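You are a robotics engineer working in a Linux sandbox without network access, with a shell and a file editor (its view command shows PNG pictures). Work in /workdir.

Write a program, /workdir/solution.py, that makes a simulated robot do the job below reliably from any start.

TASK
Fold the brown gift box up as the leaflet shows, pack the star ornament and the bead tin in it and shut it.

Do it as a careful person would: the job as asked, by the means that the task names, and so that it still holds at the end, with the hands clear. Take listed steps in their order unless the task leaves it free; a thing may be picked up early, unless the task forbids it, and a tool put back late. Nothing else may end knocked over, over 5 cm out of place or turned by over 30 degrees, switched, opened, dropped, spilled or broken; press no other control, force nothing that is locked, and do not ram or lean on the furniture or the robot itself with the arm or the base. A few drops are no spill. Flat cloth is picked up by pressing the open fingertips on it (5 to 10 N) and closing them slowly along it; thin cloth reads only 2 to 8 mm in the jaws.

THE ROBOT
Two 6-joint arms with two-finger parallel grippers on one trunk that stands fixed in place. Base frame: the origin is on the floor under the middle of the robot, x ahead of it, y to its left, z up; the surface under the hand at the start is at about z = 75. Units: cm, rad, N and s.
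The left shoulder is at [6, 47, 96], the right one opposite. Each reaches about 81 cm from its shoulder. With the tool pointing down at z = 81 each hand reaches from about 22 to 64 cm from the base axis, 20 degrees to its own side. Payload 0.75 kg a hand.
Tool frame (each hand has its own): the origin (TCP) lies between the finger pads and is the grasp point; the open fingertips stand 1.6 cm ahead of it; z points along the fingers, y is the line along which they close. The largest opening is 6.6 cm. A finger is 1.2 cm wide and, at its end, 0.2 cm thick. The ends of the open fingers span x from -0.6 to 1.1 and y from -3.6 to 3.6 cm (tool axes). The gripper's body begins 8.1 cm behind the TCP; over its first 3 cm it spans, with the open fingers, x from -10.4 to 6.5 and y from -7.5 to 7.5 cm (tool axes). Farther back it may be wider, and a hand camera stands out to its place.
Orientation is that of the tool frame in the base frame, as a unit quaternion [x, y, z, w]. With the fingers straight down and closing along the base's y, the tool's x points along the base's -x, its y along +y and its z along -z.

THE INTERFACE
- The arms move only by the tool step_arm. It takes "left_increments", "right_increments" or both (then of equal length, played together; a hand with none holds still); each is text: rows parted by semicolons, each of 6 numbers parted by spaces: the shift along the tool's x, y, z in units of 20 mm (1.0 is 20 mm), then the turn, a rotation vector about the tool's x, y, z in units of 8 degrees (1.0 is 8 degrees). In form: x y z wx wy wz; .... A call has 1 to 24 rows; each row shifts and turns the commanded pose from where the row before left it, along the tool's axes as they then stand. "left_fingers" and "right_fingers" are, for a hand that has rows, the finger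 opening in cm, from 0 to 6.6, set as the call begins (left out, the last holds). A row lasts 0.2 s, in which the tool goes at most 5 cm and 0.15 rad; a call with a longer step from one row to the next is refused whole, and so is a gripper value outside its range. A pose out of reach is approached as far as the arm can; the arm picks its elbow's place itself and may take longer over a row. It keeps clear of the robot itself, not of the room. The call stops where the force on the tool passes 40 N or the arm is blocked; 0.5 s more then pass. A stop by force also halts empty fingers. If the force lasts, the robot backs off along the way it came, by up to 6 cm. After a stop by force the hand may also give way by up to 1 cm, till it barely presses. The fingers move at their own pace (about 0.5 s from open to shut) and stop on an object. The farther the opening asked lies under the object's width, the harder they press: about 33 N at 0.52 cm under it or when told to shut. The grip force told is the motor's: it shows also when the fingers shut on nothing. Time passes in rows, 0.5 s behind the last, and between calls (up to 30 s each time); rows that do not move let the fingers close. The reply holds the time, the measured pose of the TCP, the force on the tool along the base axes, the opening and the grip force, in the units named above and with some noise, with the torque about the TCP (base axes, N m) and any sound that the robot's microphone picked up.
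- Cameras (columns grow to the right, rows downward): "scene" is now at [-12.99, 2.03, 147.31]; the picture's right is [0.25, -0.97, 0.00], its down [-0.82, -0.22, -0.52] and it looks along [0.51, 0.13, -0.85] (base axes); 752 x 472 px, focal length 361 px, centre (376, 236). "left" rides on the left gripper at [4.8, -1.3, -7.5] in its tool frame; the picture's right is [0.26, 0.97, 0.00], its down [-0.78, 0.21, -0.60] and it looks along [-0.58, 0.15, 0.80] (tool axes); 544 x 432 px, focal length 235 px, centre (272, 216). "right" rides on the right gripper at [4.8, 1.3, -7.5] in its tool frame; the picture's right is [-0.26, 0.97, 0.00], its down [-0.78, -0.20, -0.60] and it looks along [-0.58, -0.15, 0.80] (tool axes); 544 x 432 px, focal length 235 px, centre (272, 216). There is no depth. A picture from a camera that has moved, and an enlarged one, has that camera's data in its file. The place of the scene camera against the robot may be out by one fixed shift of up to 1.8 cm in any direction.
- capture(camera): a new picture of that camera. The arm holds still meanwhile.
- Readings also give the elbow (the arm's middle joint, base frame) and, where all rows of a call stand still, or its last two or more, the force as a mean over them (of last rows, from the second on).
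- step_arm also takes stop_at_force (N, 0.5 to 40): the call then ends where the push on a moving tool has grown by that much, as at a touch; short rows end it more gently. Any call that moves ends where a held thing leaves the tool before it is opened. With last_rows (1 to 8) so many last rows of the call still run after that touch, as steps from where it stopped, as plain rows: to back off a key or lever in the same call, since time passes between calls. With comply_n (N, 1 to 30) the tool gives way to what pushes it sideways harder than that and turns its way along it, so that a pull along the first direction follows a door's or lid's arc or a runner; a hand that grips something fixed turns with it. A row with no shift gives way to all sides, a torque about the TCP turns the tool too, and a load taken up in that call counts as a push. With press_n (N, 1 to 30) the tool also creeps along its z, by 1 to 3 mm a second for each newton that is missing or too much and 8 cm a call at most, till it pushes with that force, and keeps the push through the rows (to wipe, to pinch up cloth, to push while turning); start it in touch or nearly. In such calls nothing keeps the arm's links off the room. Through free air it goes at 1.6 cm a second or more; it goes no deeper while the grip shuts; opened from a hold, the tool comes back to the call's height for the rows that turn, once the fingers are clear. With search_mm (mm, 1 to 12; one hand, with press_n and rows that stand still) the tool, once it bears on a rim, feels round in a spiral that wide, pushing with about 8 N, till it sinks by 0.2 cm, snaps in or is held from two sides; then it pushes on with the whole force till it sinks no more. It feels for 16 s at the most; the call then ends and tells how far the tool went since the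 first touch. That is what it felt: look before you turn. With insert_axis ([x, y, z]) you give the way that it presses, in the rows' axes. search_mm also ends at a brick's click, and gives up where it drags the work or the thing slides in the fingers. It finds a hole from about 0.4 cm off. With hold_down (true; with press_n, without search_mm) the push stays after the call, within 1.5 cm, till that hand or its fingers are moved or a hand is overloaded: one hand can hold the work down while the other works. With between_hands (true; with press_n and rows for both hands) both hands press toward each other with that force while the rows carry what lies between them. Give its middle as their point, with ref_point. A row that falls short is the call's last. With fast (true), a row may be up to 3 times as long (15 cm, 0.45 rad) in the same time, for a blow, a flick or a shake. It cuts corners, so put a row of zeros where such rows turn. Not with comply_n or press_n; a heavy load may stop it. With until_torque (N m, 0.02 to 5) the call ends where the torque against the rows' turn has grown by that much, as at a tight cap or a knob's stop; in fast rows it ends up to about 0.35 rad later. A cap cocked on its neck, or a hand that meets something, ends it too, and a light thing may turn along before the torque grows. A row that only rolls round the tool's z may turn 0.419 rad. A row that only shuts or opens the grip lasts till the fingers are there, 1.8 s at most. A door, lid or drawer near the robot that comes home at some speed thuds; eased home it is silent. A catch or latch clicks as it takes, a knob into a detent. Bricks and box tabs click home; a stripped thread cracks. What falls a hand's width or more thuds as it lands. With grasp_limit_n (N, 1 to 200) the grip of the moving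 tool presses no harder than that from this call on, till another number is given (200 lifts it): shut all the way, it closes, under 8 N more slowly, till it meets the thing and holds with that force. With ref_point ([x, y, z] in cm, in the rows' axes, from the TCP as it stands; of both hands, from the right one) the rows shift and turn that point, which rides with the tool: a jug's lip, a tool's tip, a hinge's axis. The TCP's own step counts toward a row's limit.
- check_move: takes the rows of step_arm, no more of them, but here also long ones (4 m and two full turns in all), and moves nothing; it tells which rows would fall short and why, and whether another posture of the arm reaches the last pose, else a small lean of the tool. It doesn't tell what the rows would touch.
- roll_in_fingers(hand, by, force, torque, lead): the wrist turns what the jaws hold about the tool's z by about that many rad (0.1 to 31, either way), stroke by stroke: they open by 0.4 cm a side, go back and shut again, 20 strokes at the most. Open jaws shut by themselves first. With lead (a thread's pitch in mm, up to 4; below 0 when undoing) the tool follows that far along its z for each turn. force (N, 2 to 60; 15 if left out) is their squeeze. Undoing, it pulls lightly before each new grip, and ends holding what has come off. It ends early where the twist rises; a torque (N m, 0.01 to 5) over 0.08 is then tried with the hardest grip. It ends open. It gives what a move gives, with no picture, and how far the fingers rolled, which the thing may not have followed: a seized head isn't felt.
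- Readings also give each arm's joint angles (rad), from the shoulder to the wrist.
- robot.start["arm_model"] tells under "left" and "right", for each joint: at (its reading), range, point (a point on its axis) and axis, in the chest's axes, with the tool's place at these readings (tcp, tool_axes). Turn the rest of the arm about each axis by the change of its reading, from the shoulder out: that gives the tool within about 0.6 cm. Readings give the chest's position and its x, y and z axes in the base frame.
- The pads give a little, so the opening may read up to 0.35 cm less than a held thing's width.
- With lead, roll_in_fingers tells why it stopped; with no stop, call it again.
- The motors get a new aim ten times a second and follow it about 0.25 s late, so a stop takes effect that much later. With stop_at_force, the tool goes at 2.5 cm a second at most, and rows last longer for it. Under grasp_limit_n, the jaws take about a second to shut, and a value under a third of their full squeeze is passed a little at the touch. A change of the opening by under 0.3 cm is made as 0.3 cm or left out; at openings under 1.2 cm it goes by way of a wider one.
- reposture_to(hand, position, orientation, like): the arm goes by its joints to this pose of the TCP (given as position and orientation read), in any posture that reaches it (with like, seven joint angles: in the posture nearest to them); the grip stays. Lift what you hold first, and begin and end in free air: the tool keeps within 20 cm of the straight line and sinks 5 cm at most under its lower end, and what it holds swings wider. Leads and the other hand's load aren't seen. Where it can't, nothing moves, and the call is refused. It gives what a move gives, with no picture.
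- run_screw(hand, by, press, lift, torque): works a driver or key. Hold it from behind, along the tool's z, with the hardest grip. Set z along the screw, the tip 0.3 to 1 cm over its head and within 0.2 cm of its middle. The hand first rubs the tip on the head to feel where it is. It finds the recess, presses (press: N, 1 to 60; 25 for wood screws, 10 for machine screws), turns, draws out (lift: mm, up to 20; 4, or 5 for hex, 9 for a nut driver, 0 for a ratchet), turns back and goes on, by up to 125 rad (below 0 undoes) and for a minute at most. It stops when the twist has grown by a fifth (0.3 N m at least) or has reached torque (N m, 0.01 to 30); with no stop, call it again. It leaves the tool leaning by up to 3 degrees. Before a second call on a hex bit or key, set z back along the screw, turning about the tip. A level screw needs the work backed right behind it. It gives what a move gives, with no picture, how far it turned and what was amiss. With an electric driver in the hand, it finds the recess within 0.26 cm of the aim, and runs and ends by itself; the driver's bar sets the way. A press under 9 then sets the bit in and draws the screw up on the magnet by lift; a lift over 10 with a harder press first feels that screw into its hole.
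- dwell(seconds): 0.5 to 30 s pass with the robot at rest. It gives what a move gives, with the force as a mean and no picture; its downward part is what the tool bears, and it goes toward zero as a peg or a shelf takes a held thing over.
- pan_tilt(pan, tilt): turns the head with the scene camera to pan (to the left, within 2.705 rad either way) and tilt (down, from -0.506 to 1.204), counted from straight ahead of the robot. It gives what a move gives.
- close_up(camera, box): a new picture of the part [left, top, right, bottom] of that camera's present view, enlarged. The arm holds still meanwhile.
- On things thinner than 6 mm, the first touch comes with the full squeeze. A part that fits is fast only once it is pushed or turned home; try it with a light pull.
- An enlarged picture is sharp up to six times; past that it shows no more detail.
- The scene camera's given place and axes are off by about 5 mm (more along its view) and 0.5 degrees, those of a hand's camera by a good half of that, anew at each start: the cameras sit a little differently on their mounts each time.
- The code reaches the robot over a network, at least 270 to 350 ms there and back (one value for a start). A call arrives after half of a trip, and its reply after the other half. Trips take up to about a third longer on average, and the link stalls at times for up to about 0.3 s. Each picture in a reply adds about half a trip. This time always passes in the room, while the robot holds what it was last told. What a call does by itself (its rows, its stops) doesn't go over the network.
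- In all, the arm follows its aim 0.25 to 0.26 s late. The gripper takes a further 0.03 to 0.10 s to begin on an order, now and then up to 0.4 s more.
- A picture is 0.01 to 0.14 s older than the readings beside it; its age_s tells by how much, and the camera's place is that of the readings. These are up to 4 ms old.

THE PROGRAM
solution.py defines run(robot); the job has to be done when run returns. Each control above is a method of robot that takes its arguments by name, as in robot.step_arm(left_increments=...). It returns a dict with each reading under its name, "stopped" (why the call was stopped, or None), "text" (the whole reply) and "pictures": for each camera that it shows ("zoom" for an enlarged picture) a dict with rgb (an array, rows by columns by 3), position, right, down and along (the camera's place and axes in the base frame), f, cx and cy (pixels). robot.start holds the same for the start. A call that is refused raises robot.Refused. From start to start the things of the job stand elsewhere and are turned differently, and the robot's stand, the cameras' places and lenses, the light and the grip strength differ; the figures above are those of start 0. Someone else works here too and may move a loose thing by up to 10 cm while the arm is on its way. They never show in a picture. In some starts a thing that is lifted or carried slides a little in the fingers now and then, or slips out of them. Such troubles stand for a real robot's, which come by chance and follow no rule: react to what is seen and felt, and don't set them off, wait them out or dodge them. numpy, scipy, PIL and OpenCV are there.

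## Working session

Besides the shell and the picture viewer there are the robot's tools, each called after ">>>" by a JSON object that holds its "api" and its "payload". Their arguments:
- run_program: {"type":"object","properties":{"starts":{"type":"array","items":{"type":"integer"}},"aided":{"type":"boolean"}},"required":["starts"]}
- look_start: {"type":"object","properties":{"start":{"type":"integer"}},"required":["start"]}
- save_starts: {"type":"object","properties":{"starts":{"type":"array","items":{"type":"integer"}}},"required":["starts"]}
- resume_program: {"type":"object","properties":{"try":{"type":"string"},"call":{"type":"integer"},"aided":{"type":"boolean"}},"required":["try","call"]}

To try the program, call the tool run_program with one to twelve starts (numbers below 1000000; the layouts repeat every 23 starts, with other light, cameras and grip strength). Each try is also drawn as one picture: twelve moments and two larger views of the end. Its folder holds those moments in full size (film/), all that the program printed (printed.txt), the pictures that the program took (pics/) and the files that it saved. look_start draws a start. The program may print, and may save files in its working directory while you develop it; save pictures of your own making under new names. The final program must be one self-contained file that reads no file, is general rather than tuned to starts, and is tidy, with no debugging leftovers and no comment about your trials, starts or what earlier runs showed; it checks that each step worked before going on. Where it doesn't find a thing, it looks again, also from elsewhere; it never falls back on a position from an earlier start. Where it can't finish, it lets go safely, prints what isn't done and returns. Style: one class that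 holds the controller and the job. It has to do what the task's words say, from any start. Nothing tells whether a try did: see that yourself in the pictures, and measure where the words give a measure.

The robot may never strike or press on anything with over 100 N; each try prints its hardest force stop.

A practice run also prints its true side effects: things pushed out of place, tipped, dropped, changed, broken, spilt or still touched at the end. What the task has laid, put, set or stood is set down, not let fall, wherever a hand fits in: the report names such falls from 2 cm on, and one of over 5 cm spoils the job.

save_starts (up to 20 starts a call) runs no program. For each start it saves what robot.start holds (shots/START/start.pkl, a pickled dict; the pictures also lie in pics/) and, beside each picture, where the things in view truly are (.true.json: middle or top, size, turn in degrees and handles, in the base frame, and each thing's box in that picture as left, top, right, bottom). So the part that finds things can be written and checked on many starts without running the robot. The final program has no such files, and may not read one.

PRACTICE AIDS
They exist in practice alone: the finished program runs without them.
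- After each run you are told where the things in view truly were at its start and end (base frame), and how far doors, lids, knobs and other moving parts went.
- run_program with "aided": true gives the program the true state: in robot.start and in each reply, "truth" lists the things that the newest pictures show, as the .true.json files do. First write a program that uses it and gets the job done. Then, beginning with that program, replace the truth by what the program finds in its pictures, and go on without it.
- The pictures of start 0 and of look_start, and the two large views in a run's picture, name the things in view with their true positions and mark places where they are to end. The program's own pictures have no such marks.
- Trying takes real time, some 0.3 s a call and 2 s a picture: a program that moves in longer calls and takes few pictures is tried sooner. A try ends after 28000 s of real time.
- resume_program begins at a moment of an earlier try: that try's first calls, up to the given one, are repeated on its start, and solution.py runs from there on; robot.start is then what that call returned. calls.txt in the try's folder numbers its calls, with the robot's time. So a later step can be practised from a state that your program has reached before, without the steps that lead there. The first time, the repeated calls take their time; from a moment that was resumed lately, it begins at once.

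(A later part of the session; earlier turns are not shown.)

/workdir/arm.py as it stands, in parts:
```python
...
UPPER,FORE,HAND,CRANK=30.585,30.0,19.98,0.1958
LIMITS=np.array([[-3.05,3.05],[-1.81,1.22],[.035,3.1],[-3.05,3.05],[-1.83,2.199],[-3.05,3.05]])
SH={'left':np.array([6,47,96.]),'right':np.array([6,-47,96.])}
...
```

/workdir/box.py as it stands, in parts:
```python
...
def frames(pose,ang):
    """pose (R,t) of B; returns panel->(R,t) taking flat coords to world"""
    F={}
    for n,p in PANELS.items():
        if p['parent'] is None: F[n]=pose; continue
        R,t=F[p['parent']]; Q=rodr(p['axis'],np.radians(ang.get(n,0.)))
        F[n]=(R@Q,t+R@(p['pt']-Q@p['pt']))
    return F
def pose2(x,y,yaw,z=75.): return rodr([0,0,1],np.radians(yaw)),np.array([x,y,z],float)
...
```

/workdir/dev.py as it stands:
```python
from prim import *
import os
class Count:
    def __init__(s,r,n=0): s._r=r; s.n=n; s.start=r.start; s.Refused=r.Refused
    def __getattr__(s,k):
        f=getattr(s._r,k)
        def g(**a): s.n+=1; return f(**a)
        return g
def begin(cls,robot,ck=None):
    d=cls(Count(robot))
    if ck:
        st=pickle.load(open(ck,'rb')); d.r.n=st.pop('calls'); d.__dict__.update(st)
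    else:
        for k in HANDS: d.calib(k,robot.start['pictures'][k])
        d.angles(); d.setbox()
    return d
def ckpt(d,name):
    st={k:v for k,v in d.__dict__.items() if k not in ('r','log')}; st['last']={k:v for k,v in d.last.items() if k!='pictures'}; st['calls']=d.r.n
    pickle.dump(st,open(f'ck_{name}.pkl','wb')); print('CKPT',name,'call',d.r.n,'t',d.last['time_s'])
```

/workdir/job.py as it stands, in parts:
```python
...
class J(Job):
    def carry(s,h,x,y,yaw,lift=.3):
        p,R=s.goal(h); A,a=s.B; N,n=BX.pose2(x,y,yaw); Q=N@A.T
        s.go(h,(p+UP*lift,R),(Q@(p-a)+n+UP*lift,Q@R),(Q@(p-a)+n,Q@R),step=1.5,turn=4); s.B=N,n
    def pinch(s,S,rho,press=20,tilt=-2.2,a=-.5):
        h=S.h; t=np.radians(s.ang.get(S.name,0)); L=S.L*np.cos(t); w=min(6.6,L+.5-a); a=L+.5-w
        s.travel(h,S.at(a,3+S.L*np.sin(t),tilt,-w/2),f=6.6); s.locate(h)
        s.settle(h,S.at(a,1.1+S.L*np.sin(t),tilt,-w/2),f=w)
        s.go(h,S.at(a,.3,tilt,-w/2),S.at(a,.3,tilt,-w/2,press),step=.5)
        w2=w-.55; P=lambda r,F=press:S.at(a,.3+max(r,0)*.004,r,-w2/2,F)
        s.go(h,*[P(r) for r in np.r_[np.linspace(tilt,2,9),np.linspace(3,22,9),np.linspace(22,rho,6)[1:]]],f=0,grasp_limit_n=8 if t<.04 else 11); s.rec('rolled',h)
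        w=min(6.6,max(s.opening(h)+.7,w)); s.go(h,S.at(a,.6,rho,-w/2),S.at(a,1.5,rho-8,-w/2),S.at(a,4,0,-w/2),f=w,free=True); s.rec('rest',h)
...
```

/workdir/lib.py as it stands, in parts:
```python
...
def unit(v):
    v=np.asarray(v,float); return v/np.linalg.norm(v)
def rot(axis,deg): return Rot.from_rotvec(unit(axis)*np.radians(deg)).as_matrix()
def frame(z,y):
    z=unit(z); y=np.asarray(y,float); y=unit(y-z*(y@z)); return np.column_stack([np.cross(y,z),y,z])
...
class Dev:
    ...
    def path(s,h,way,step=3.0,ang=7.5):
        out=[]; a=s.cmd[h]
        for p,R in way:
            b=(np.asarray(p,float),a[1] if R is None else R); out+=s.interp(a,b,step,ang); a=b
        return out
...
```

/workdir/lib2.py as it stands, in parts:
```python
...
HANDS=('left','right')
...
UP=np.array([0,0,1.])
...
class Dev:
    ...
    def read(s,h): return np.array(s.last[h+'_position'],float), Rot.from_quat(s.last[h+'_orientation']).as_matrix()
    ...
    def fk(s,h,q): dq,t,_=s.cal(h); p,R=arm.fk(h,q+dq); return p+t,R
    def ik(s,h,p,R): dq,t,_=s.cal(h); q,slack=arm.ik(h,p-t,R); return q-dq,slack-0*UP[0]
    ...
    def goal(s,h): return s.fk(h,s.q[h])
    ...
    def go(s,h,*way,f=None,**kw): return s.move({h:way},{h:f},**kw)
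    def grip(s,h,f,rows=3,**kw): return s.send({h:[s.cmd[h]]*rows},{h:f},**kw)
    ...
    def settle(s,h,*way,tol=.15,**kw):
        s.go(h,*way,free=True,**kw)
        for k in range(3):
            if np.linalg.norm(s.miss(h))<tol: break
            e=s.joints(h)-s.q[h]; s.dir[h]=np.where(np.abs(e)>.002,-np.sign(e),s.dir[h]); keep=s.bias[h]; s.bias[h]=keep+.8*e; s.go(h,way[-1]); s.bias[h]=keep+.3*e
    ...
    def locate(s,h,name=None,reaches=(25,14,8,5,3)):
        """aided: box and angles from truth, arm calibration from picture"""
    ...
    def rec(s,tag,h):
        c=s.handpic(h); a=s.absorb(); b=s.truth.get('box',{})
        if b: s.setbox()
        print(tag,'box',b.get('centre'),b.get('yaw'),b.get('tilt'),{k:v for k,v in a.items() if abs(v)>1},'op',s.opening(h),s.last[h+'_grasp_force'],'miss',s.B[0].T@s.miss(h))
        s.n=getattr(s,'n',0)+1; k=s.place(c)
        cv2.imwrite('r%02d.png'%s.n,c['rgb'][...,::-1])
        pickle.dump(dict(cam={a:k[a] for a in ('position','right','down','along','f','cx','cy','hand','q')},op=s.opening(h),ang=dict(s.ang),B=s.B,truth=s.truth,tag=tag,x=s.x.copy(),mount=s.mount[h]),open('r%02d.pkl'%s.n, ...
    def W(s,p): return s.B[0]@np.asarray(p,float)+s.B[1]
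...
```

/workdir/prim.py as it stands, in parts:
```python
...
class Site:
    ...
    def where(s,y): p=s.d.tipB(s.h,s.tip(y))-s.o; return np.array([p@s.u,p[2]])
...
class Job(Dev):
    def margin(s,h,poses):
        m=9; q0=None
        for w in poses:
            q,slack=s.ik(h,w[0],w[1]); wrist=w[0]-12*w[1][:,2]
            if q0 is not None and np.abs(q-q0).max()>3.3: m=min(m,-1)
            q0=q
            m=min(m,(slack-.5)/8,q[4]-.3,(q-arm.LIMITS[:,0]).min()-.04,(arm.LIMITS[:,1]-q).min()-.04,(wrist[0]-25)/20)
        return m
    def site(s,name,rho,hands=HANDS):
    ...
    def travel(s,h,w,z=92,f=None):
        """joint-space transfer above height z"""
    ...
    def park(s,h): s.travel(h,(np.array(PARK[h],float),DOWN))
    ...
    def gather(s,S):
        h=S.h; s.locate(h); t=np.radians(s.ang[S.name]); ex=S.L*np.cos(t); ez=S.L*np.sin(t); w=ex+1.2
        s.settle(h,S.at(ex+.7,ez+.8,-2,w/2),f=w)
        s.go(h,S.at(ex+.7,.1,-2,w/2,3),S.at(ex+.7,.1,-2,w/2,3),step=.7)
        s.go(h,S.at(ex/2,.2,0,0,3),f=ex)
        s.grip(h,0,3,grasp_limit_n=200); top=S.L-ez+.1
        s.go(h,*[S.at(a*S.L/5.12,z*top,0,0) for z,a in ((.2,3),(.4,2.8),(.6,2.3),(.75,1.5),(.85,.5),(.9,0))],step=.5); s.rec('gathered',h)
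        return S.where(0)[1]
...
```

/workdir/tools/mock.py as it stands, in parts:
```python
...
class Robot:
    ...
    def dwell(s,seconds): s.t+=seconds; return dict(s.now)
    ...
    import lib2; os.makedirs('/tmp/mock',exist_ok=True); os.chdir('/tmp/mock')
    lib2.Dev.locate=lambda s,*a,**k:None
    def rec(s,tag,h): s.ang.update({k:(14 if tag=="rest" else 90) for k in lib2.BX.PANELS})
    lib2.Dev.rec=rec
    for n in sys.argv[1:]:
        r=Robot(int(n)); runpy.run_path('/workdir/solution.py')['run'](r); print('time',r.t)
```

View /workdir/m.png

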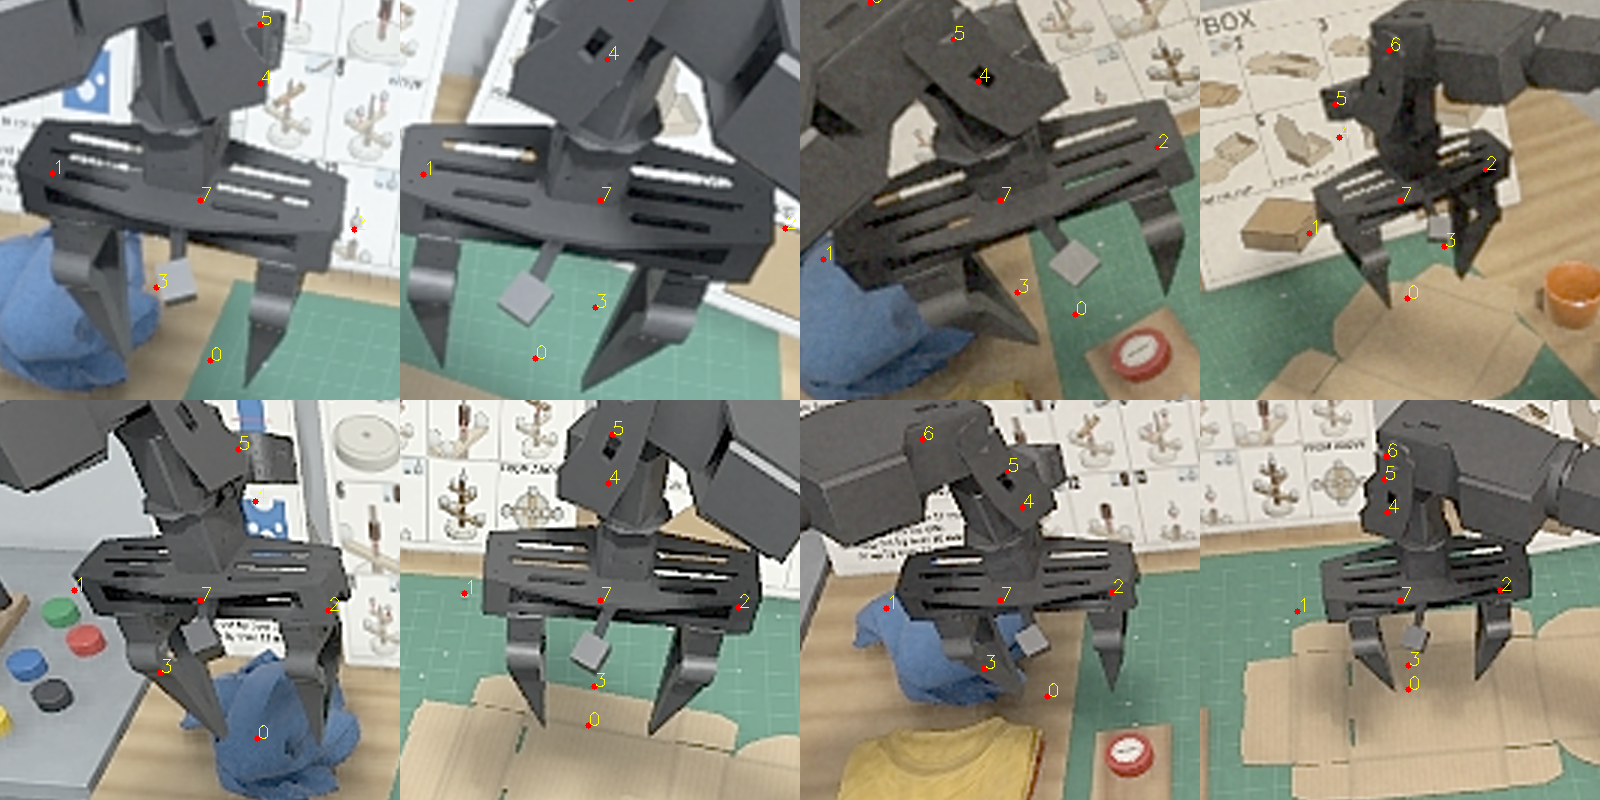

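```bash
cd /workdir; cat > job2.py <<'E'
from job import *
import itertools
BODY=np.array([(0,y,-9.6,2) for y in (-6,-3,0,3,6)]+[(4.8,0,-7.7,2),(-4,0,-10.5,2.6),(-8,0,-10.5,2.6),(0,0,-13,3),(0,0,-16.5,3.3),(0,0,-20,3.5),(.3,0,-6,2.2),(.3,0,-3,1.4),(.3,0,0,.8)],float)
TIP=np.array([.38,0,1.6])
def balls(h,w):
    p,R=w[:2]; out=np.c_[BODY[:,:3]@R.T+p,BODY[:,3]]; e=arm.fk(h,arm.ik(h,p,R)[0],True)[2][2]
    return np.vstack([out,[(*(out[10,:3]+(e-out[10,:3])*f),3.8) for f in (.2,.4,.6,.8,1)]])
def gap(A,B): return (np.linalg.norm(A[:,None,:3]-B[None,:,:3],axis=2)-A[:,None,3]-B[None,:,3]).min()
def other(h): return 'left' if h=='right' else 'right'
class K(J):
    def on(s,name,ang,P,z,g,F=(0,0,0),tool=None):
        a={**s.ang,**ang}; R,t=BX.frames(s.B,a)[name]
        Q=(R if tool is None else BX.frames(s.B,{**a,**tool})[name][0])@frame([*z,0],[0,0,g])
        return R@[*P,.15]+t-Q@TIP,Q,np.array(F,float)
    def overside(s,name,top=141,press=16,r=3.2,hold=4):
        gx=1 if name[-1]=='L' else -1; best=None; a0=s.ang[name]
        for h,g,pos,phi in itertools.product(HANDS,(1,-1),(-5,-2.5,0,2.5,5),range(-25,26,5)):
            z=(-gx*np.cos(np.radians(phi)),np.sin(np.radians(phi)))
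            f=lambda a,r=r,F=0,g=g,pos=pos,z=z:s.on(name,{name:a},(gx*(7.65+r),pos),z,g,(0,0,-F),{name:min(a,133)})
            m=s.margin(h,[f(a0,7),f(a0),f(top)]); cost=abs(phi)/20+abs(pos)/12+30*max(0,.12-m)+.3*abs(s.ik(h,*f(90)[:2])[0][5])
            if best is None or cost<best[0]: best=cost,m,h,f,(g,pos,phi)
        _,m,h,f,info=best; print(name,h,m,info)
        s.travel(h,f(a0,8),f=3,z=88); s.locate(h); a0=s.ang[name]
        s.settle(h,f(a0,5.8)); s.go(h,f(a0),step=1.5); s.grip(h,0,3,grasp_limit_n=200)
        s.go(h,*[f(a) for a in np.linspace(a0,130,7)],f(top,F=press)); s.r.dwell(seconds=hold); s.rec('top',h)
        s.go(h,*[f(a) for a in np.linspace(130,84,7)]); s.go(h,f(84),f(84),f(84,8),f=2.5,free=True); s.rec('rest',h)
    def holder(s,h,avoid,spots,F=8):
        best=None
        for x,y in spots:
            p=s.W([x,y,.3]); d=unit((arm.SH[h]-p)*[1,1,0])
            for lean,turn,yaw in itertools.product((0,15,30,40),(-40,0,40),range(0,360,90)):
                if lean==0 and turn: continue
                e=rot(UP,turn)@d; R=rot(np.cross(UP,e),lean)@frame(-UP,rot(UP,yaw)@e); w=(p-R@TIP,R)
                m=s.margin(h,[w,(w[0]+4*UP,R)])
                if m<0: continue
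                b=balls(h,w); low=(b[:11,2]-b[:11,3]).min()-75
                cost=lean/40+30*max(0,.15-m)+.2*abs(s.ik(h,*w)[0][5])+max(0,4-gap(b,avoid))+max(0,4-low)
                if best is None or cost<best[0]: best=cost,w,(x,y,lean,turn,yaw,m,gap(b,avoid),low)
        print('holder',h,np.array(best[2])); p,R=best[1]
        s.travel(h,(p+4*UP,R),f=0,z=88); s.locate(h)
        s.go(h,(p+.6*UP,R),(p,R),(p,R,(0,0,-F)),step=1.2)
    def earplan(s,name,top,r=3.2,depth=2.2,hands=HANDS):
        gx=1 if name[-1]=='L' else -1; gy=1 if name[0]=='f' else -1; best=None; side='side'+name[-1]
        for h,g,psi in itertools.product(hands,(1,-1),(0,8,16)):
            z=(-gx*np.cos(np.radians(psi)),gy*np.sin(np.radians(psi)))
            f=lambda e,d=depth,g=g,z=z,sa=None:s.on(name,{name:e,side:sa or s.ang[side]},(gx*(12.55-d),gy*(7.82+r)),z,g)
            P=[f(s.ang[name],-2)]+[f(e) for e in np.linspace(s.ang[name],top,6)]+[f(85,-2)]; m=s.margin(h,P)
            q6=np.array([s.ik(h,*w[:2])[0][5] for w in P])
            if np.abs(np.diff(q6)).max()>2.5: m=-1
            cost=psi/30+30*max(0,.15-m)+.1*np.abs(q6).max()
            if best is None or cost<best[0]: best=cost,m,h,f,np.vstack([balls(h,w) for w in P]),(g,psi)
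        print(name,best[1:3],best[5]); return best[2:5]
    def ear2(s,name,h,f,top,hold=4):
        s.travel(h,f(s.ang[name],-3),f=2.5,z=86); s.locate(h); e0=s.ang[name]
        s.settle(h,f(e0,-.7)); s.go(h,f(e0),step=1.5); s.grip(h,0,3,grasp_limit_n=200); s.rec('held',h)
        s.go(h,*[f(e) for e in np.linspace(e0,top,12)]); s.r.dwell(seconds=hold); s.rec('top',h)
        s.go(h,*[f(e) for e in np.linspace(top,86,6)]); s.go(h,f(86),f(86),f(86,-3),f=2.5,free=True); s.rec('rest',h)
    def lift(s,h,dz=5,f=None): p,R=s.goal(h); s.go(h,(p,R),(p+dz*UP,R),f=f,free=True)
E
cat > solution.py <<'E'
import sys; sys.path.insert(0,'/workdir')
from job2 import *
def run(robot):
    d=begin(K,robot,'/workdir/runs/031_start0/ck_sides.pkl')
    for n in ('sideL','sideR'): d.overside(n)
    ckpt(d,'sides')
    for pair,spots in ((('bearR','bearL'),[(x,y) for x in (-5,0,5) for y in (11,16)]),(('fearR','fearL'),[(x,y) for x in (-5,0,5) for y in (-16,-22)])):
        h='right' if pair[0][0]=='b' else 'left'
        P=[d.earplan(n,145,hands=[h]) for n in pair]
        d.lift(h); d.park(h)
        d.holder(other(h),np.vstack([p[2] for p in P]),spots)
        for n,p in zip(pair,P): d.ear2(n,p[0],p[1],145)
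        d.lift(other(h)); d.park(other(h)); ckpt(d,pair[0][:4])
E
sed -i 's/"stops so far"/&/' lib2.py; cat > /tmp/mk.py <<'E'
import sys; sys.path.insert(0,'/workdir')
from job2 import *
st=pickle.load(open('/workdir/runs/031_start0/ck_sides.pkl','rb')); d=K.__new__(K); d.__dict__.update(st); d.ang.update(sideL=82,sideR=82); print(d.B,d.ang)
for n in ('bearR','bearL','fearR','fearL'):
    for h in HANDS: d.earplan(n,145,hands=[h])
E
python /tmp/mk.py
```

```text
(array([[ 1.  ,  0.09,  0.  ],
       [-0.09,  1.  ,  0.  ],
       [ 0.  ,  0.  ,  1.  ]]), array([37.1, -7. , 75. ])) {'bearR': -0.0, 'sideR': 82, 'fearR': -0.5, 'back': -0.2, 'inner': 0.0, 'wingR': 0.8, 'top': -0.0, 'front': 0.7, 'lid': 0.1, 'bearL': -0.4, 'sideL': 82, 'wingL': 0.1, 'fearL': -0.4, 'flap': 0.0}
bearR (np.float64(-0.5612538967774077), 'left') (1, 8)
bearR (np.float64(0.04499530046917677), 'right') (-1, 8)
bearL (-1, 'left') (-1, 0)
bearL (np.float64(0.4000824401219523), 'right') (1, 0)
fearR (np.float64(0.12998315251829667), 'left') (-1, 0)
fearR (np.float64(0.12998315251829667), 'right') (-1, 0)
fearL (np.float64(-0.5167492057383063), 'left') (-1, 0)
fearL (np.float64(-0.4971665012398345), 'right') (-1, 8)
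```

```bash
cd /workdir; cat tools/top.py tools/lay.py; python tools/top.py m.png 0 3 7 13; python - <<'E'
import pickle
for k in (1,5,9,15):
    t=pickle.load(open('/workdir/runs/031_start0/r%02d.pkl'%k,'rb'))['truth']
    print([(n,v['centre'],v.get('size')) for n,v in t.items() if 'moves' not in v and 'centre' in v])
E
```

```text
import sys,pickle,numpy as np,cv2
sys.path.insert(0,'/workdir')
import box as BX
ims=[]
for n in map(int,sys.argv[2:]):
    c=pickle.load(open(f'/workdir/shots/{n}/start.pkl','rb'))['pictures']['scene']
    for k in ('position','right','down','along'): c[k]=np.array(c[k])
    s=3.2
    X,Y=np.meshgrid(np.arange(85,10,-1/s),np.arange(50,-70,-1/s),indexing='ij')
    uv=BX.proj(c,np.stack([X,Y,X*0+75],-1)); im=cv2.remap(c['rgb'],uv[...,0].astype('f'),uv[...,1].astype('f'),cv2.INTER_LINEAR).copy()
    for x in range(20,85,10):
        for y in range(-60,50,10): cv2.circle(im,(int((50-y)*s),int((85-x)*s)),1 if (x,y)!=(40,0) else 3,(255,0,255),-1)
    cv2.putText(im,str(n),(5,20),0,.7,(255,255,0),2); ims.append(im)
while len(ims)%4: ims.append(ims[0]*0)
cv2.imwrite(sys.argv[1],np.vstack([np.hstack(ims[i:i+4]) for i in range(0,len(ims),4)])[...,::-1])
import sys,json,pickle; sys.path.insert(0,'/workdir')
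from lib import *
def truth(s):
    T={}
    for c in ('scene','left','right'):
        t=json.load(open(f'/workdir/shots/{s}/pics/000_{c}.true.json'))
        for k in (t if isinstance(t,list) else t['things']): T[k['name']]=k
    return T
if __name__=='__main__':
  for s in range(23):
    T=truth(s); b=T['brown gift box']; B=BX.pose2(*b['centre'][:2],(b['yaw']-180+180)%360-180)
    st=pickle.load(open(f'shots/{s}/start.pkl','rb')); K={h:Kin(st,h) for h in ('left','right')}
    sh={h:K[h].pt[1] for h in K}
    def D(p): w=B[0]@np.array([*p,0])+B[1]; return '%2.0f/%2.0f'%tuple(np.linalg.norm((w-sh[h])[:2]) for h in ('left','right'))
    inB=lambda n:np.round((B[0].T@(np.array(T[n]['centre'])-B[1]))[:2]).astype(int) if n in T else None
    print(s,b['centre'][:2],round((b['yaw'])%360-180),'near',D((-10,0)),'far',D((10,0)),'inner',D((0,16)),'fearL',D((7,10)),'bearL',D((7,-10)),'wingL',D((9,-21)),'flap',D((0,-30)),'board',inB('ornament board'),round(T.get('ornament board',b)['yaw']-b['yaw'])%180,'star',inB('star ornament'),'tin',inB('bead tin'),'dab',inB('paint dabber'),[inB(n) for n in T if 'beaker' in n])
[('box', [42.5, -3.9, 75.1], [15.3, 16.3, 0.3]), ('star ornament', [35.1, 19.8, 76.4], [5.5, 5.2, 1.7]), ('bead tin', [43.7, 23.2, 76.4], [4.8, 4.8, 1.7])]
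[('box', [37.1, -6.9, 75.2], [15.3, 16.3, 0.3]), ('star ornament', [35.1, 19.8, 76.4], [5.5, 5.2, 1.7]), ('bead tin', [43.7, 23.2, 76.4], [4.8, 4.8, 1.7])]
[('box', [37.2, -6.8, 75.2], [15.3, 16.3, 0.3]), ('star ornament', [35.1, 19.8, 76.4], [5.5, 5.2, 1.7]), ('bead tin', [43.7, 23.2, 76.4], [4.8, 4.8, 1.7])]
[('box', [38.9, -0.4, 75.2], [15.3, 16.3, 0.3]), ('star ornament', [34.9, 20.8, 76.4], [5.5, 5.2, 1.7]), ('bead tin', [43.6, 23.4, 76.4], [4.8, 4.8, 1.7])]
```

View /workdir/m.png

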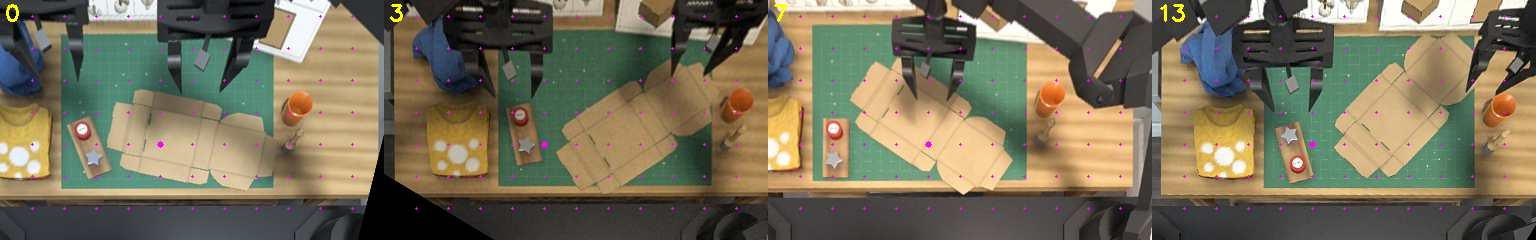

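```bash
cd /workdir; cat >> job2.py <<'E'
    def side(s,name,hands,pose):
        for k in range(5):
            S=s.site(name,45,hands); h=S.h
            s.pinch(S,40)
            if s.ang[name]>13: break
        r=s.gather(S)-.15; print('r',r)
        if pose: s.carry(h,*pose)
        s.go(h,S.at(.5,r,0,0),S.at(.6,8,0,0),f=3,free=True); s.rec('rest',h)
E
cat > solution.py <<'E'
import sys; sys.path.insert(0,'/workdir')
from job2 import *
def run(robot):
    d=begin(K,robot)
    d.park('left')
    d.travel('right',d.at([0,-8,10],DOWN,[0,0,0])); d.locate('right')
    d.travel('right',d.at([0,-12,8],rot([0,0,1],70)@rot([1,0,0],20)@DOWN,[0,0,0])); d.locate('right')
    d.side('sideL',['right'],(36,-5.7,20)); d.overside('sideL')
    d.side('sideR',['right'],(36,-5.7,20)); d.overside('sideR')
    ckpt(d,'sides')
    for pair,spots in ((('bearR','bearL'),[(x,y) for x in (-5,0,5) for y in (11,16)]),(('fearR','fearL'),[(x,y) for x in (-5,0,5) for y in (-16,-22)])):
        h='right' if pair[0][0]=='b' else 'left'
        P=[d.earplan(n,145,hands=[h]) for n in pair]
        for k in HANDS: d.park(k)
        d.holder(other(h),np.vstack([p[2] for p in P]),spots)
        for n,p in zip(pair,P): d.ear2(n,p[0],p[1],145)
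        d.lift(other(h)); d.park(other(h)); ckpt(d,pair[0][:4])
E
python - <<'E'
import re
s=open('/workdir/tools/mock.py').read()
s=s.replace('s.ang.update({k:(14 if tag=="rest" else 90) for k in lib2.BX.PANELS})','s.ang.update({k:(0 if k[:4]!="side" else 82 if getattr(s,"mk",0) else 14) for k in lib2.BX.PANELS}); s.mk=tag=="top" or (getattr(s,"mk",0) and tag!="rolled")')
open('/workdir/tools/mock.py','w').write(s)
E
python tools/mock.py 0
```

```text
 box [42.7, -3.7, 75.1] 168.0 0 {}
sideL site right 6.0 5 -1 margin 0.12
r 4.662204100889843
sideL left -0.6257956187701668 (-1, 5, -25)Traceback (most recent call last):
  File "/workdir/tools/mock.py", line 29, in <module>
    r=Robot(int(n)); runpy.run_path('/workdir/solution.py')['run'](r); print('time',r.t)
                     ~~~~~~~~~~~~~~~~~~~~~~~~~~~~~~~~~~~~~~~~~~~~~^^^
  File "/workdir/solution.py", line 8, in run
    d.side('sideL',['right'],(36,-5.7,20)); d.overside('sideL')
                                            ~~~~~~~~~~^^^^^^^^^
  File "/workdir/job2.py", line 23, in overside
    s.travel(h,f(a0,8),f=3,z=88); s.locate(h); a0=s.ang[name]
    ~~~~~~~~^^^^^^^^^^^^^^^^^^^^
  File "/workdir/prim.py", line 47, in travel
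    s.go(h,*way,f=f,free=True,step=4.4,turn=7.6)
    ~~~~^^^^^^^^^^^^^^^^^^^^^^^^^^^^^^^^^^^^^^^^
  File "/workdir/lib2.py", line 84, in go
    def go(s,h,*way,f=None,**kw): return s.move({h:way},{h:f},**kw)
                                         ~~~~~~^^^^^^^^^^^^^^^^^^^^
  File "/workdir/lib2.py", line 79, in move
    plans={h:s.plan(h,w,step,turn) for h,w in ways.items()}
             ~~~~~~^^^^^^^^^^^^^^^
  File "/workdir/lib2.py", line 39, in plan
    if slack<.3 or q[2]<.2 or q[4]<.25 or (q<arm.LIMITS[:,0]+.03).any() or (q>arm.LIMITS[:,1]-.03).any() or np.abs(q-q0).max()>1: raise Short(f'{h} {q} slack {slack} p {p}')
                                                                                                                                  ^^^^^^^^^^^^^^^^^^^^^^^^^^^^^^^^^^^^^^^^^^^
lib2.Short: left [-0.46  1.25  0.45 -1.11  1.81  0.21] slack 0.4893635849441864 p [46.72  7.14 88.08]
```

```bash
cd /workdir; python - <<'E'
import re
s=open('/workdir/tools/mock.py').read()
i=s.index('    def rec'); j=s.index('    lib2.Dev.rec=rec')
s=s[:i]+'''    def rec(s,tag,h):
        v={'rolled':14,'gathered':51,'top':82}.get(tag)
        f=sys._getframe(1).f_locals; name=f['S'].name if 'S' in f else f.get('name')
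        if v: s.ang[name]=v
'''+s[j:]
s=s.replace("    lib2.Dev.locate=lambda s,*a,**k:None","    lib2.Dev.locate=lambda s,*a,**k:s.ang.update({k:0 for k in lib2.BX.PANELS if k not in s.ang})")
open('/workdir/tools/mock.py','w').write(s)
E
python tools/mock.py 0 2>&1 | tail -20
```

```text
Traceback (most recent call last):
  File "/workdir/tools/mock.py", line 32, in <module>
    r=Robot(int(n)); runpy.run_path('/workdir/solution.py')['run'](r); print('time',r.t)
                     ~~~~~~~~~~~~~~~~~~~~~~~~~~~~~~~~~~~~~~~~~~~~~^^^
  File "/workdir/solution.py", line 9, in run
    d.side('sideR',['right'],(36,-5.7,20)); d.overside('sideR')
                                            ~~~~~~~~~~^^^^^^^^^
  File "/workdir/job2.py", line 25, in overside
    s.go(h,*[f(a) for a in np.linspace(a0,130,7)],f(top,F=press)); s.r.dwell(seconds=hold); s.rec('top',h)
    ~~~~^^^^^^^^^^^^^^^^^^^^^^^^^^^^^^^^^^^^^^^^^^^^^^^^^^^^^^^^^
  File "/workdir/lib2.py", line 84, in go
    def go(s,h,*way,f=None,**kw): return s.move({h:way},{h:f},**kw)
                                         ~~~~~~^^^^^^^^^^^^^^^^^^^^
  File "/workdir/lib2.py", line 79, in move
    plans={h:s.plan(h,w,step,turn) for h,w in ways.items()}
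             ~~~~~~^^^^^^^^^^^^^^^
  File "/workdir/lib2.py", line 39, in plan
    if slack<.3 or q[2]<.2 or q[4]<.25 or (q<arm.LIMITS[:,0]+.03).any() or (q>arm.LIMITS[:,1]-.03).any() or np.abs(q-q0).max()>1: raise Short(f'{h} {q} slack {slack} p {p}')
                                                                                                                                  ^^^^^^^^^^^^^^^^^^^^^^^^^^^^^^^^^^^^^^^^^^^
lib2.Short: right [ 1.05  0.33  2.36 -2.4   0.2   1.42] slack 32.14350418089461 p [ 28.55 -13.78  79.51]
```

```bash
cd /workdir; sed -i 's/m=s.margin(h,\[f(a0,7),f(a0),f(top)\])/m=s.margin(h,[f(a0,7)]+[f(a) for a in np.linspace(a0,top,9)])/' job2.py; sed -i 's/(wrist\[0\]-25)\/20/max(wrist[0]-25,wrist[2]-91)\/20/' prim.py; python tools/mock.py 0 2>&1 | tail -20
```

```text
Traceback (most recent call last):
  File "/workdir/tools/mock.py", line 32, in <module>
    r=Robot(int(n)); runpy.run_path('/workdir/solution.py')['run'](r); print('time',r.t)
                     ~~~~~~~~~~~~~~~~~~~~~~~~~~~~~~~~~~~~~~~~~~~~~^^^
  File "/workdir/solution.py", line 9, in run
    d.side('sideR',['right'],(36,-5.7,20)); d.overside('sideR')
                                            ~~~~~~~~~~^^^^^^^^^
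  File "/workdir/job2.py", line 25, in overside
    s.go(h,*[f(a) for a in np.linspace(a0,130,7)],f(top,F=press)); s.r.dwell(seconds=hold); s.rec('top',h)
    ~~~~^^^^^^^^^^^^^^^^^^^^^^^^^^^^^^^^^^^^^^^^^^^^^^^^^^^^^^^^^
  File "/workdir/lib2.py", line 84, in go
    def go(s,h,*way,f=None,**kw): return s.move({h:way},{h:f},**kw)
                                         ~~~~~~^^^^^^^^^^^^^^^^^^^^
  File "/workdir/lib2.py", line 79, in move
    plans={h:s.plan(h,w,step,turn) for h,w in ways.items()}
             ~~~~~~^^^^^^^^^^^^^^^
  File "/workdir/lib2.py", line 39, in plan
    if slack<.3 or q[2]<.2 or q[4]<.25 or (q<arm.LIMITS[:,0]+.03).any() or (q>arm.LIMITS[:,1]-.03).any() or np.abs(q-q0).max()>1: raise Short(f'{h} {q} slack {slack} p {p}')
                                                                                                                                  ^^^^^^^^^^^^^^^^^^^^^^^^^^^^^^^^^^^^^^^^^^^
lib2.Short: right [ 0.86  1.2   0.64  0.36  1.94 -1.04] slack 1.5008263995979263 p [32.04 -6.74 78.33]
```

```bash
cd /workdir; cat > vk.py <<'E'
"""vectorised kinematics for planning"""
import numpy as np
from arm import UPPER,FORE,HAND,CRANK,LIMITS,SH
def ikv(h,p,R):
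    w=p-HAND*R[...,2]-SH[h]; D=np.linalg.norm(w,axis=-1); slack=UPPER+FORE-D; D=np.clip(D,1,UPPER+FORE-1e-6)
    g=np.arctan2(np.hypot(w[...,0],w[...,1]),w[...,2])
    a=g-np.arccos((UPPER**2+D*D-FORE**2)/(2*UPPER*D)); b=g+np.arccos((FORE**2+D*D-UPPER**2)/(2*FORE*D))
    q0=np.arctan2(w[...,1],w[...,0]); c,s,cb,sb=np.cos(q0),np.sin(q0),np.cos(b),np.sin(b)
    A=np.stack([np.stack([c*cb,s*cb,-sb],-1),np.stack([-s,c,0*c],-1),np.stack([c*sb,s*sb,cb],-1)],-2); M=A@R
    return np.stack([q0,a-CRANK,b-a+CRANK,np.arctan2(M[...,1,2],M[...,0,2]),np.arccos(np.clip(M[...,2,2],-1,1)),np.arctan2(M[...,2,1],-M[...,2,0])],-1),slack
def marginv(h,p,R):
    """p (...,n,3), R (...,n,3,3) -> min margin over n"""
    q,slack=ikv(h,p,R); back=p-12*R[...,2]
    m=np.minimum.reduce([(slack-.5)/8,q[...,4]-.3,(q-LIMITS[:,0]).min(-1)-.04,(LIMITS[:,1]-q).min(-1)-.04,np.maximum(back[...,0]-25,back[...,2]-91)/20]).min(-1)
    if p.shape[-2]>1: m=np.where(np.abs(np.diff(q,axis=-2)).max((-1,-2))>2.5,-1,m)
    return m
E
cat > /tmp/feas.py <<'E'
import sys; sys.path.insert(0,'/workdir')
from job2 import *
from vk import *
d=K.__new__(K); d.B=BX.pose2(0,0,0); d.ang={'sideL':84,'sideR':84}
def stack(L): return np.array([[w[0] for w in P] for P in L]),np.array([[w[1] for w in P] for P in L])
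def sides(name):
    gx=1 if name[-1]=='L' else -1; L=[]
    for g,pos,phi in itertools.product((1,-1),(-5,0,5),range(-35,36,7)):
        z=(-gx*np.cos(np.radians(phi)),np.sin(np.radians(phi)))
        f=lambda a,r=3.2:d.on(name,{name:a},(gx*(7.65+r),pos),z,g,(0,0,0),{name:min(a,131)})
        L.append([f(a) for a in np.linspace(80,140,7)])
    return stack(L)
def ears(name):
    gx=1 if name[-1]=='L' else -1; gy=1 if name[0]=='f' else -1; L=[]
    for g,psi in itertools.product((1,-1),(-8,0,8,16)):
        z=(-gx*np.cos(np.radians(psi)),gy*np.sin(np.radians(psi)))
        L.append([d.on(name,{name:e,'side'+name[-1]:87},(gx*10.35,gy*11),z,g) for e in np.linspace(0,143,7)])
    return stack(L)
def pinches(name):
    L=[]
    for g,pos,phi in itertools.product((1,-1),np.linspace(-1,1,3)*CREASE[name][3],range(-24,25,8)):
        S=Site(d,name,'right',pos,phi,g); L.append([S.at(-.5,.3,-3,-2.8),S.at(-.5,.3,20,-2.8),S.at(-.5,.8,40,-2.8),S.at(0,7,0,0)])
    return stack(L)
ops={'pinchL':pinches('sideL'),'pinchR':pinches('sideR'),'overL':sides('sideL'),'overR':sides('sideR'),'fearL':ears('fearL'),'fearR':ears('fearR'),'bearL':ears('bearL'),'bearR':ears('bearR')}
ys=range(9,-28,-2)
for name,(p,R) in ops.items():
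    print(name.ljust(8),'   '.join(('yaw %d'%yaw).ljust(len(ys)) for yaw in (-20,0,20,40)))
    for x in (45,42,39,36,33):
        row=[]
        for yaw in (-20,0,20,40):
            t=''
            for y in ys:
                A,a=BX.pose2(x,y,yaw,0); m={h:marginv(h,p@A.T+a,A@R).max() for h in HANDS}; l,r=m['left'],m['right']
                t+='B' if min(l,r)>.08 else 'L' if l>.08 else 'R' if r>.08 else 'l' if l>0 else 'r' if r>0 else '.'
            row.append(t)
        print(str(x).ljust(8),'   '.join(row))
E
python /tmp/feas.py
```

```text
pinchL   yaw -20               yaw 0                 yaw 20                yaw 40             
45       .RRRRRRRRRRRRRRRRRR   ll......rrrRRRRRRRR   LLLLLLLLL...rRRRRRR   LLLLLLLLLLLl..rRRRR
42       RRRRRRRRRRRRRRRRRRR   LLLllrrRRRRRRRRRRRR   LLLLLLLLLLlrrRRRRRR   LLLLLLLLLLLLrRRRRRR
39       RRRRRRRRRRRRRRRRRRR   LLLLLRRRRRRRRRRRRRR   LLLLLLLLLLBBRRRRRRR   LLLLLLLLLLLLRRRRRRR
36       BBRRRRRRRRRRRRRRRRR   LLBBBBBBRRRRRRRRRRR   LLLLLLLLBBBBBRRRRRR   LLLLLLLLLLBBBRRRRRR
33       BBBBRRRRRRRRRRRRRRR   LBBBBBBBBRRRRRRRRRR   LLLLLLBBBBBBBBRRRRR   LLLLLLLLBBBBBBRRRRR
pinchR   yaw -20               yaw 0                 yaw 20                yaw 40             
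45       BBBBRRRRRRRRRRRRRRR   LLBBBBBBRRRRRRRRRRR   LLLLLLBBBBRRRRRRRRR   LLLLLLLLLLRRRRRRRRR
42       BBBBBBRRRRRRRRRRRRR   LBBBBBBBBRRRRRRRRRR   LLLLBBBBBBBRRRRRRRR   LLLLLLLLBBBRRRRRRRR
39       LBBBBBBBRRRRRRRRRRR   BBBBBBBBBBBRRRRRRRR   LLBBBBBBBRRRRRRRRRR   LLLLLLBBRRRRRRRRRRR
36       LLLLLBBBBRRRRRRRRRR   lllllllllllllrrrrrr   LBBBBRRRRRRRRRRRRRR   LLLLLBRRRRRRRRRRRRR
33       LLLLLLLLLLlrRRRRRRR   ...................   RRRRRRRRRRRRRRRRRRR   LLLBBRRRRRRRRRRRRRR
overL    yaw -20               yaw 0                 yaw 20                yaw 40             
45       rRRRRRRRRRRRRRRRRRR   l........rrRRRRRRRR   LLLLLLLLLlllrRRRRRR   LLLLLLLLLLLL..rRRRR
42       RRRRRRRRRRRRRRRRRRR   LLll..rrRRRRRRRRRRR   LLLLLLLLLLBBRRRRRRR   LLLLLLLLLLLLlRRRRRR
39       BBBRRRRRRRRRRRRRRRR   LLLLBBRRRRRRRRRRRRR   LLLLLLLBBBBBBBRRRRR   LLLLLLLLLLLLBRRRRRR
36       BBBBBRRRRRRRRRRRRRR   LLLBBBBRRRRRRRRRRRR   LLLLLBBBBBBBBBBRRRR   LLLLLLLLLLBBRRRRRRR
33       BBBBRRRRRRRRRRRRRRR   BBBBBBBBBBRRRRRRRRR   LLLLLLBBBBBBBBBRRRR   LLLLLLLLBBRRRRRRRRR
overR    yaw -20               yaw 0                 yaw 20                yaw 40             
45       lRRRRRRRRRRRRRRRRRR   LLLLllRRRRRRRRRRRRR   LLLLLLLLLlRRRRRRRRR   LLLLLLLLLLLLrRRRRRR
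42       BBBRRRRRRRRRRRRRRRR   LLLLBBRRRRRRRRRRRRR   LLLLLLLBBBBBRRRRRRR   LLLLLLLLLLLRRRRRRRR
39       BBBBBRRRRRRRRRRRRRR   LLBBBBBBRRRRRRRRRRR   LLLLLBBBBBRRRRRRRRR   LLLLLLLLLRRRRRRRRRR
36       LLLLLLBRRRRRRRRRRRR   llllllllllllrrrrrrr   LLLBRRRRRRRRRRRRRRR   LLLLLLLLRRRRRRRRRRR
33       LLLLLLLLLlrrrRRRRRR   llllllllllrrrrrrrrr   lRRRRRRRRRRRRRRRRRR   LLLLllRRRRRRRRRRRRR
fearL    yaw -20               yaw 0                 yaw 20                yaw 40             
45       l.............rRRRR   LLL............RRRR   LLLLLL........rRRRR   LLLLLLLLL....RRRRRR
42       LLL.........rRRRRRR   LLLLl........RRRRRR   LLLLLLLl....rRRRRRR   LLLLLLLLLL.rRRRRRRR
39       LLLLl......RRRRRRRR   LLLLLLl....rRRRRRRR   LLLLLLLLL..rRRRRRRR   LLLLLLLLLLLRRRRRRRR
36       LLLLLl...rRRRRRRRRR   LLLLLLLl..RRRRRRRRR   LLLLLLLLLLRRRRRRRRR   LLLLLLLLLLBBRRRRRRR
33       LLLLLLl.RRRRRRRRRRR   LLLLLLLLLRRRRRRRRRR   LLLLLLLLLBBRRRRRRRR   LLLLLLLLLBBBBRRRRRR
fearR    yaw -20               yaw 0                 yaw 20                yaw 40             
45       LLLLLLLLLLBRRRRRRRR   LLLLLLLBBBRRRRRRRRR   LLLLLBBBBBRRRRRRRRR   LLBBBBBBRRRRRRRRRRR
42       LLLLLLLLLBBBRRRRRRR   LLLLLLLBBBBRRRRRRRR   LLLLBBBBBBRRRRRRRRR   LLBBBBBBRRRRRRRRRRR
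39       LLLLLLLLBBBBBRRRRRR   LLLLLLBBBBBBRRRRRRR   LLLLBBBBBBBRRRRRRRR   LBBBBBBBBRRRrrrrrrr
36       LLLLLLLBBBBBBRRRRRR   LLLLLBBBBBBBBRRRRRR   llllllllllllrrrrrrr   llllllllllrrrrrrrrr
33       LLLLLLBBBBBBBBRRRRR   llllllllllllllrrrrr   llllllllllllrrrrrrr   llllllllllrrrrrrrrr
bearL    yaw -20               yaw 0                 yaw 20                yaw 40             
45       ....RRRRRRRRRRRRRRR   .......RRRRRRRRRRRR   .........rRRRRRRRRR   .............rRRRRR
42       ..rRRRRRRRRRRRRRRRR   .....rRRRRRRRRRRRRR   .......RRRRRRRRRRRR   ...........RRRRRRRR
39       .RRRRRRRRRRRRRRRRRR   ...rRRRRRRRRRRRRRRR   .....rRRRRRRRRRRRRR   l........RRRRRRRRRR
36       RRRRRRRRRRRRRRRRRRR   ..rRRRRRRRRRRRRRRRR   l...rRRRRRRRRRRRRRR   LL.....RRRRRRRRRRRR
33       BRRRRRRRRRRRRRRRRRR   LRRRRRRRRRRRRRRRRRR   LL.rRRRRRRRRRRRRRRR   LLLl.rRRRRRRRRRRRRR
bearR    yaw -20               yaw 0                 yaw 20                yaw 40             
45       BBBBBRRRRRRRRRRRRRR   BBBRRRRRRRRRRRRRRRR   RRRRRRRRRRRRRRRRRRR   RRRRRRRRRRRRRRRRRRR
42       BBBBBBRRRRRRRRRRRRR   BBBRRRRRRRRRRRRRRRR   BRRRRRRRRRRRRRRRRRR   RRRRRRRRRRRRRRRRRRR
39       BBBBBBRRRRRRRRRRRRR   BBBBRRRRRRRRRRRRRRR   BBRRRRRRRRRRRRRRRRR   RRRRRRRRRRRRRRRRRRR
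36       lllllllrrrrrrrrrrrr   BBBBBRRRRRRRRRRRRRR   BBBRRRRRRRRRRRRRRRR   BRRRRRRRRRRRRRRRRRR
33       llllllllrrrrrrrrrrr   llllllrrrrrrrrrrrrr   BBBBRRRRRRRRRRRRRRR   BBRRRRRRRRRRRRRRRRR
```

```bash
cd /workdir; sed -i 's/max(wrist\[0\]-25,wrist\[2\]-91)\/20/max(wrist[0]-26,wrist[2]-87.5)\/8/' prim.py; sed -i 's/np.maximum(back\[...,0\]-25,back\[...,2\]-91)\/20/np.maximum(back[...,0]-26,back[...,2]-87.5)\/8/' vk.py; sed -i 's/(-5,-2.5,0,2.5,5),range(-25,26,5))/(-5,0,5),range(-35,36,7))/' job2.py;  python tools/mock.py 0 2>&1 | tail -20
```

```text
 box [42.7, -3.7, 75.1] 168.0 0 {}
sideL site right 6.0 5 -1 margin 0.12
r 4.662204100889843
sideL left 0.04386775269190161 (-1, 5, -21)
sideR site right -6.0 0 1 margin 0.11
r 3.5820182683770043
sideR right 0.08383091024657133 (-1, -5, 0)
CKPT sides call 63 t 0.0
bearR (np.float64(0.28939633927672165), 'right') (1, 0)
bearL (np.float64(0.21969437125418748), 'right') (1, 0)
holder left [  5.    16.     0.     0.   270.     0.51   4.99   7.6 ]
CKPT bear call 91 t 0.0
fearR (np.float64(0.3195461316692659), 'left') (1, 0)
fearL (np.float64(0.1654301849615887), 'left') (-1, 0)
holder right [ -5.   -22.     0.     0.   270.     0.39  13.65   7.6 ]
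CKPT fear call 119 t 0.0
time 274.1000000000001
```

```bash
cd /workdir; python - <<'E'
s=open('job2.py').read()
s=s.replace("s.travel(h,f(a0,8),f=3,z=88)","s.clear(h); s.travel(h,f(a0,8),f=3,z=88)")
s=s.replace("S=s.site(name,45,hands); h=S.h\n","S=s.site(name,45,hands); h=S.h; s.clear(h)\n")
s+='''    def clear(s,h):
        o=other(h)
        if np.linalg.norm(s.goal(o)[0]-PARK[o])>5: s.park(o)
'''
open('job2.py','w').write(s)
s=open('solution.py').read()
s=s.replace("    d.park('left')\n","    d.park('right'); d.travel('left',d.at([0,12,10],rot([0,0,1],180-60)@DOWN,[0,0,0])); d.locate('left'); d.travel('left',d.at([0,12,8],rot([1,0,0],-20)@DOWN,[0,0,0])); d.locate('left'); d.park('left')\n")
open('solution.py','w').write(s)
E
python tools/mock.py 0 2>&1 | tail -3
```

```text
holder right [ -5.   -22.     0.     0.   270.     0.39  13.65   7.6 ]
CKPT fear call 126 t 0.0
time 302.25
```

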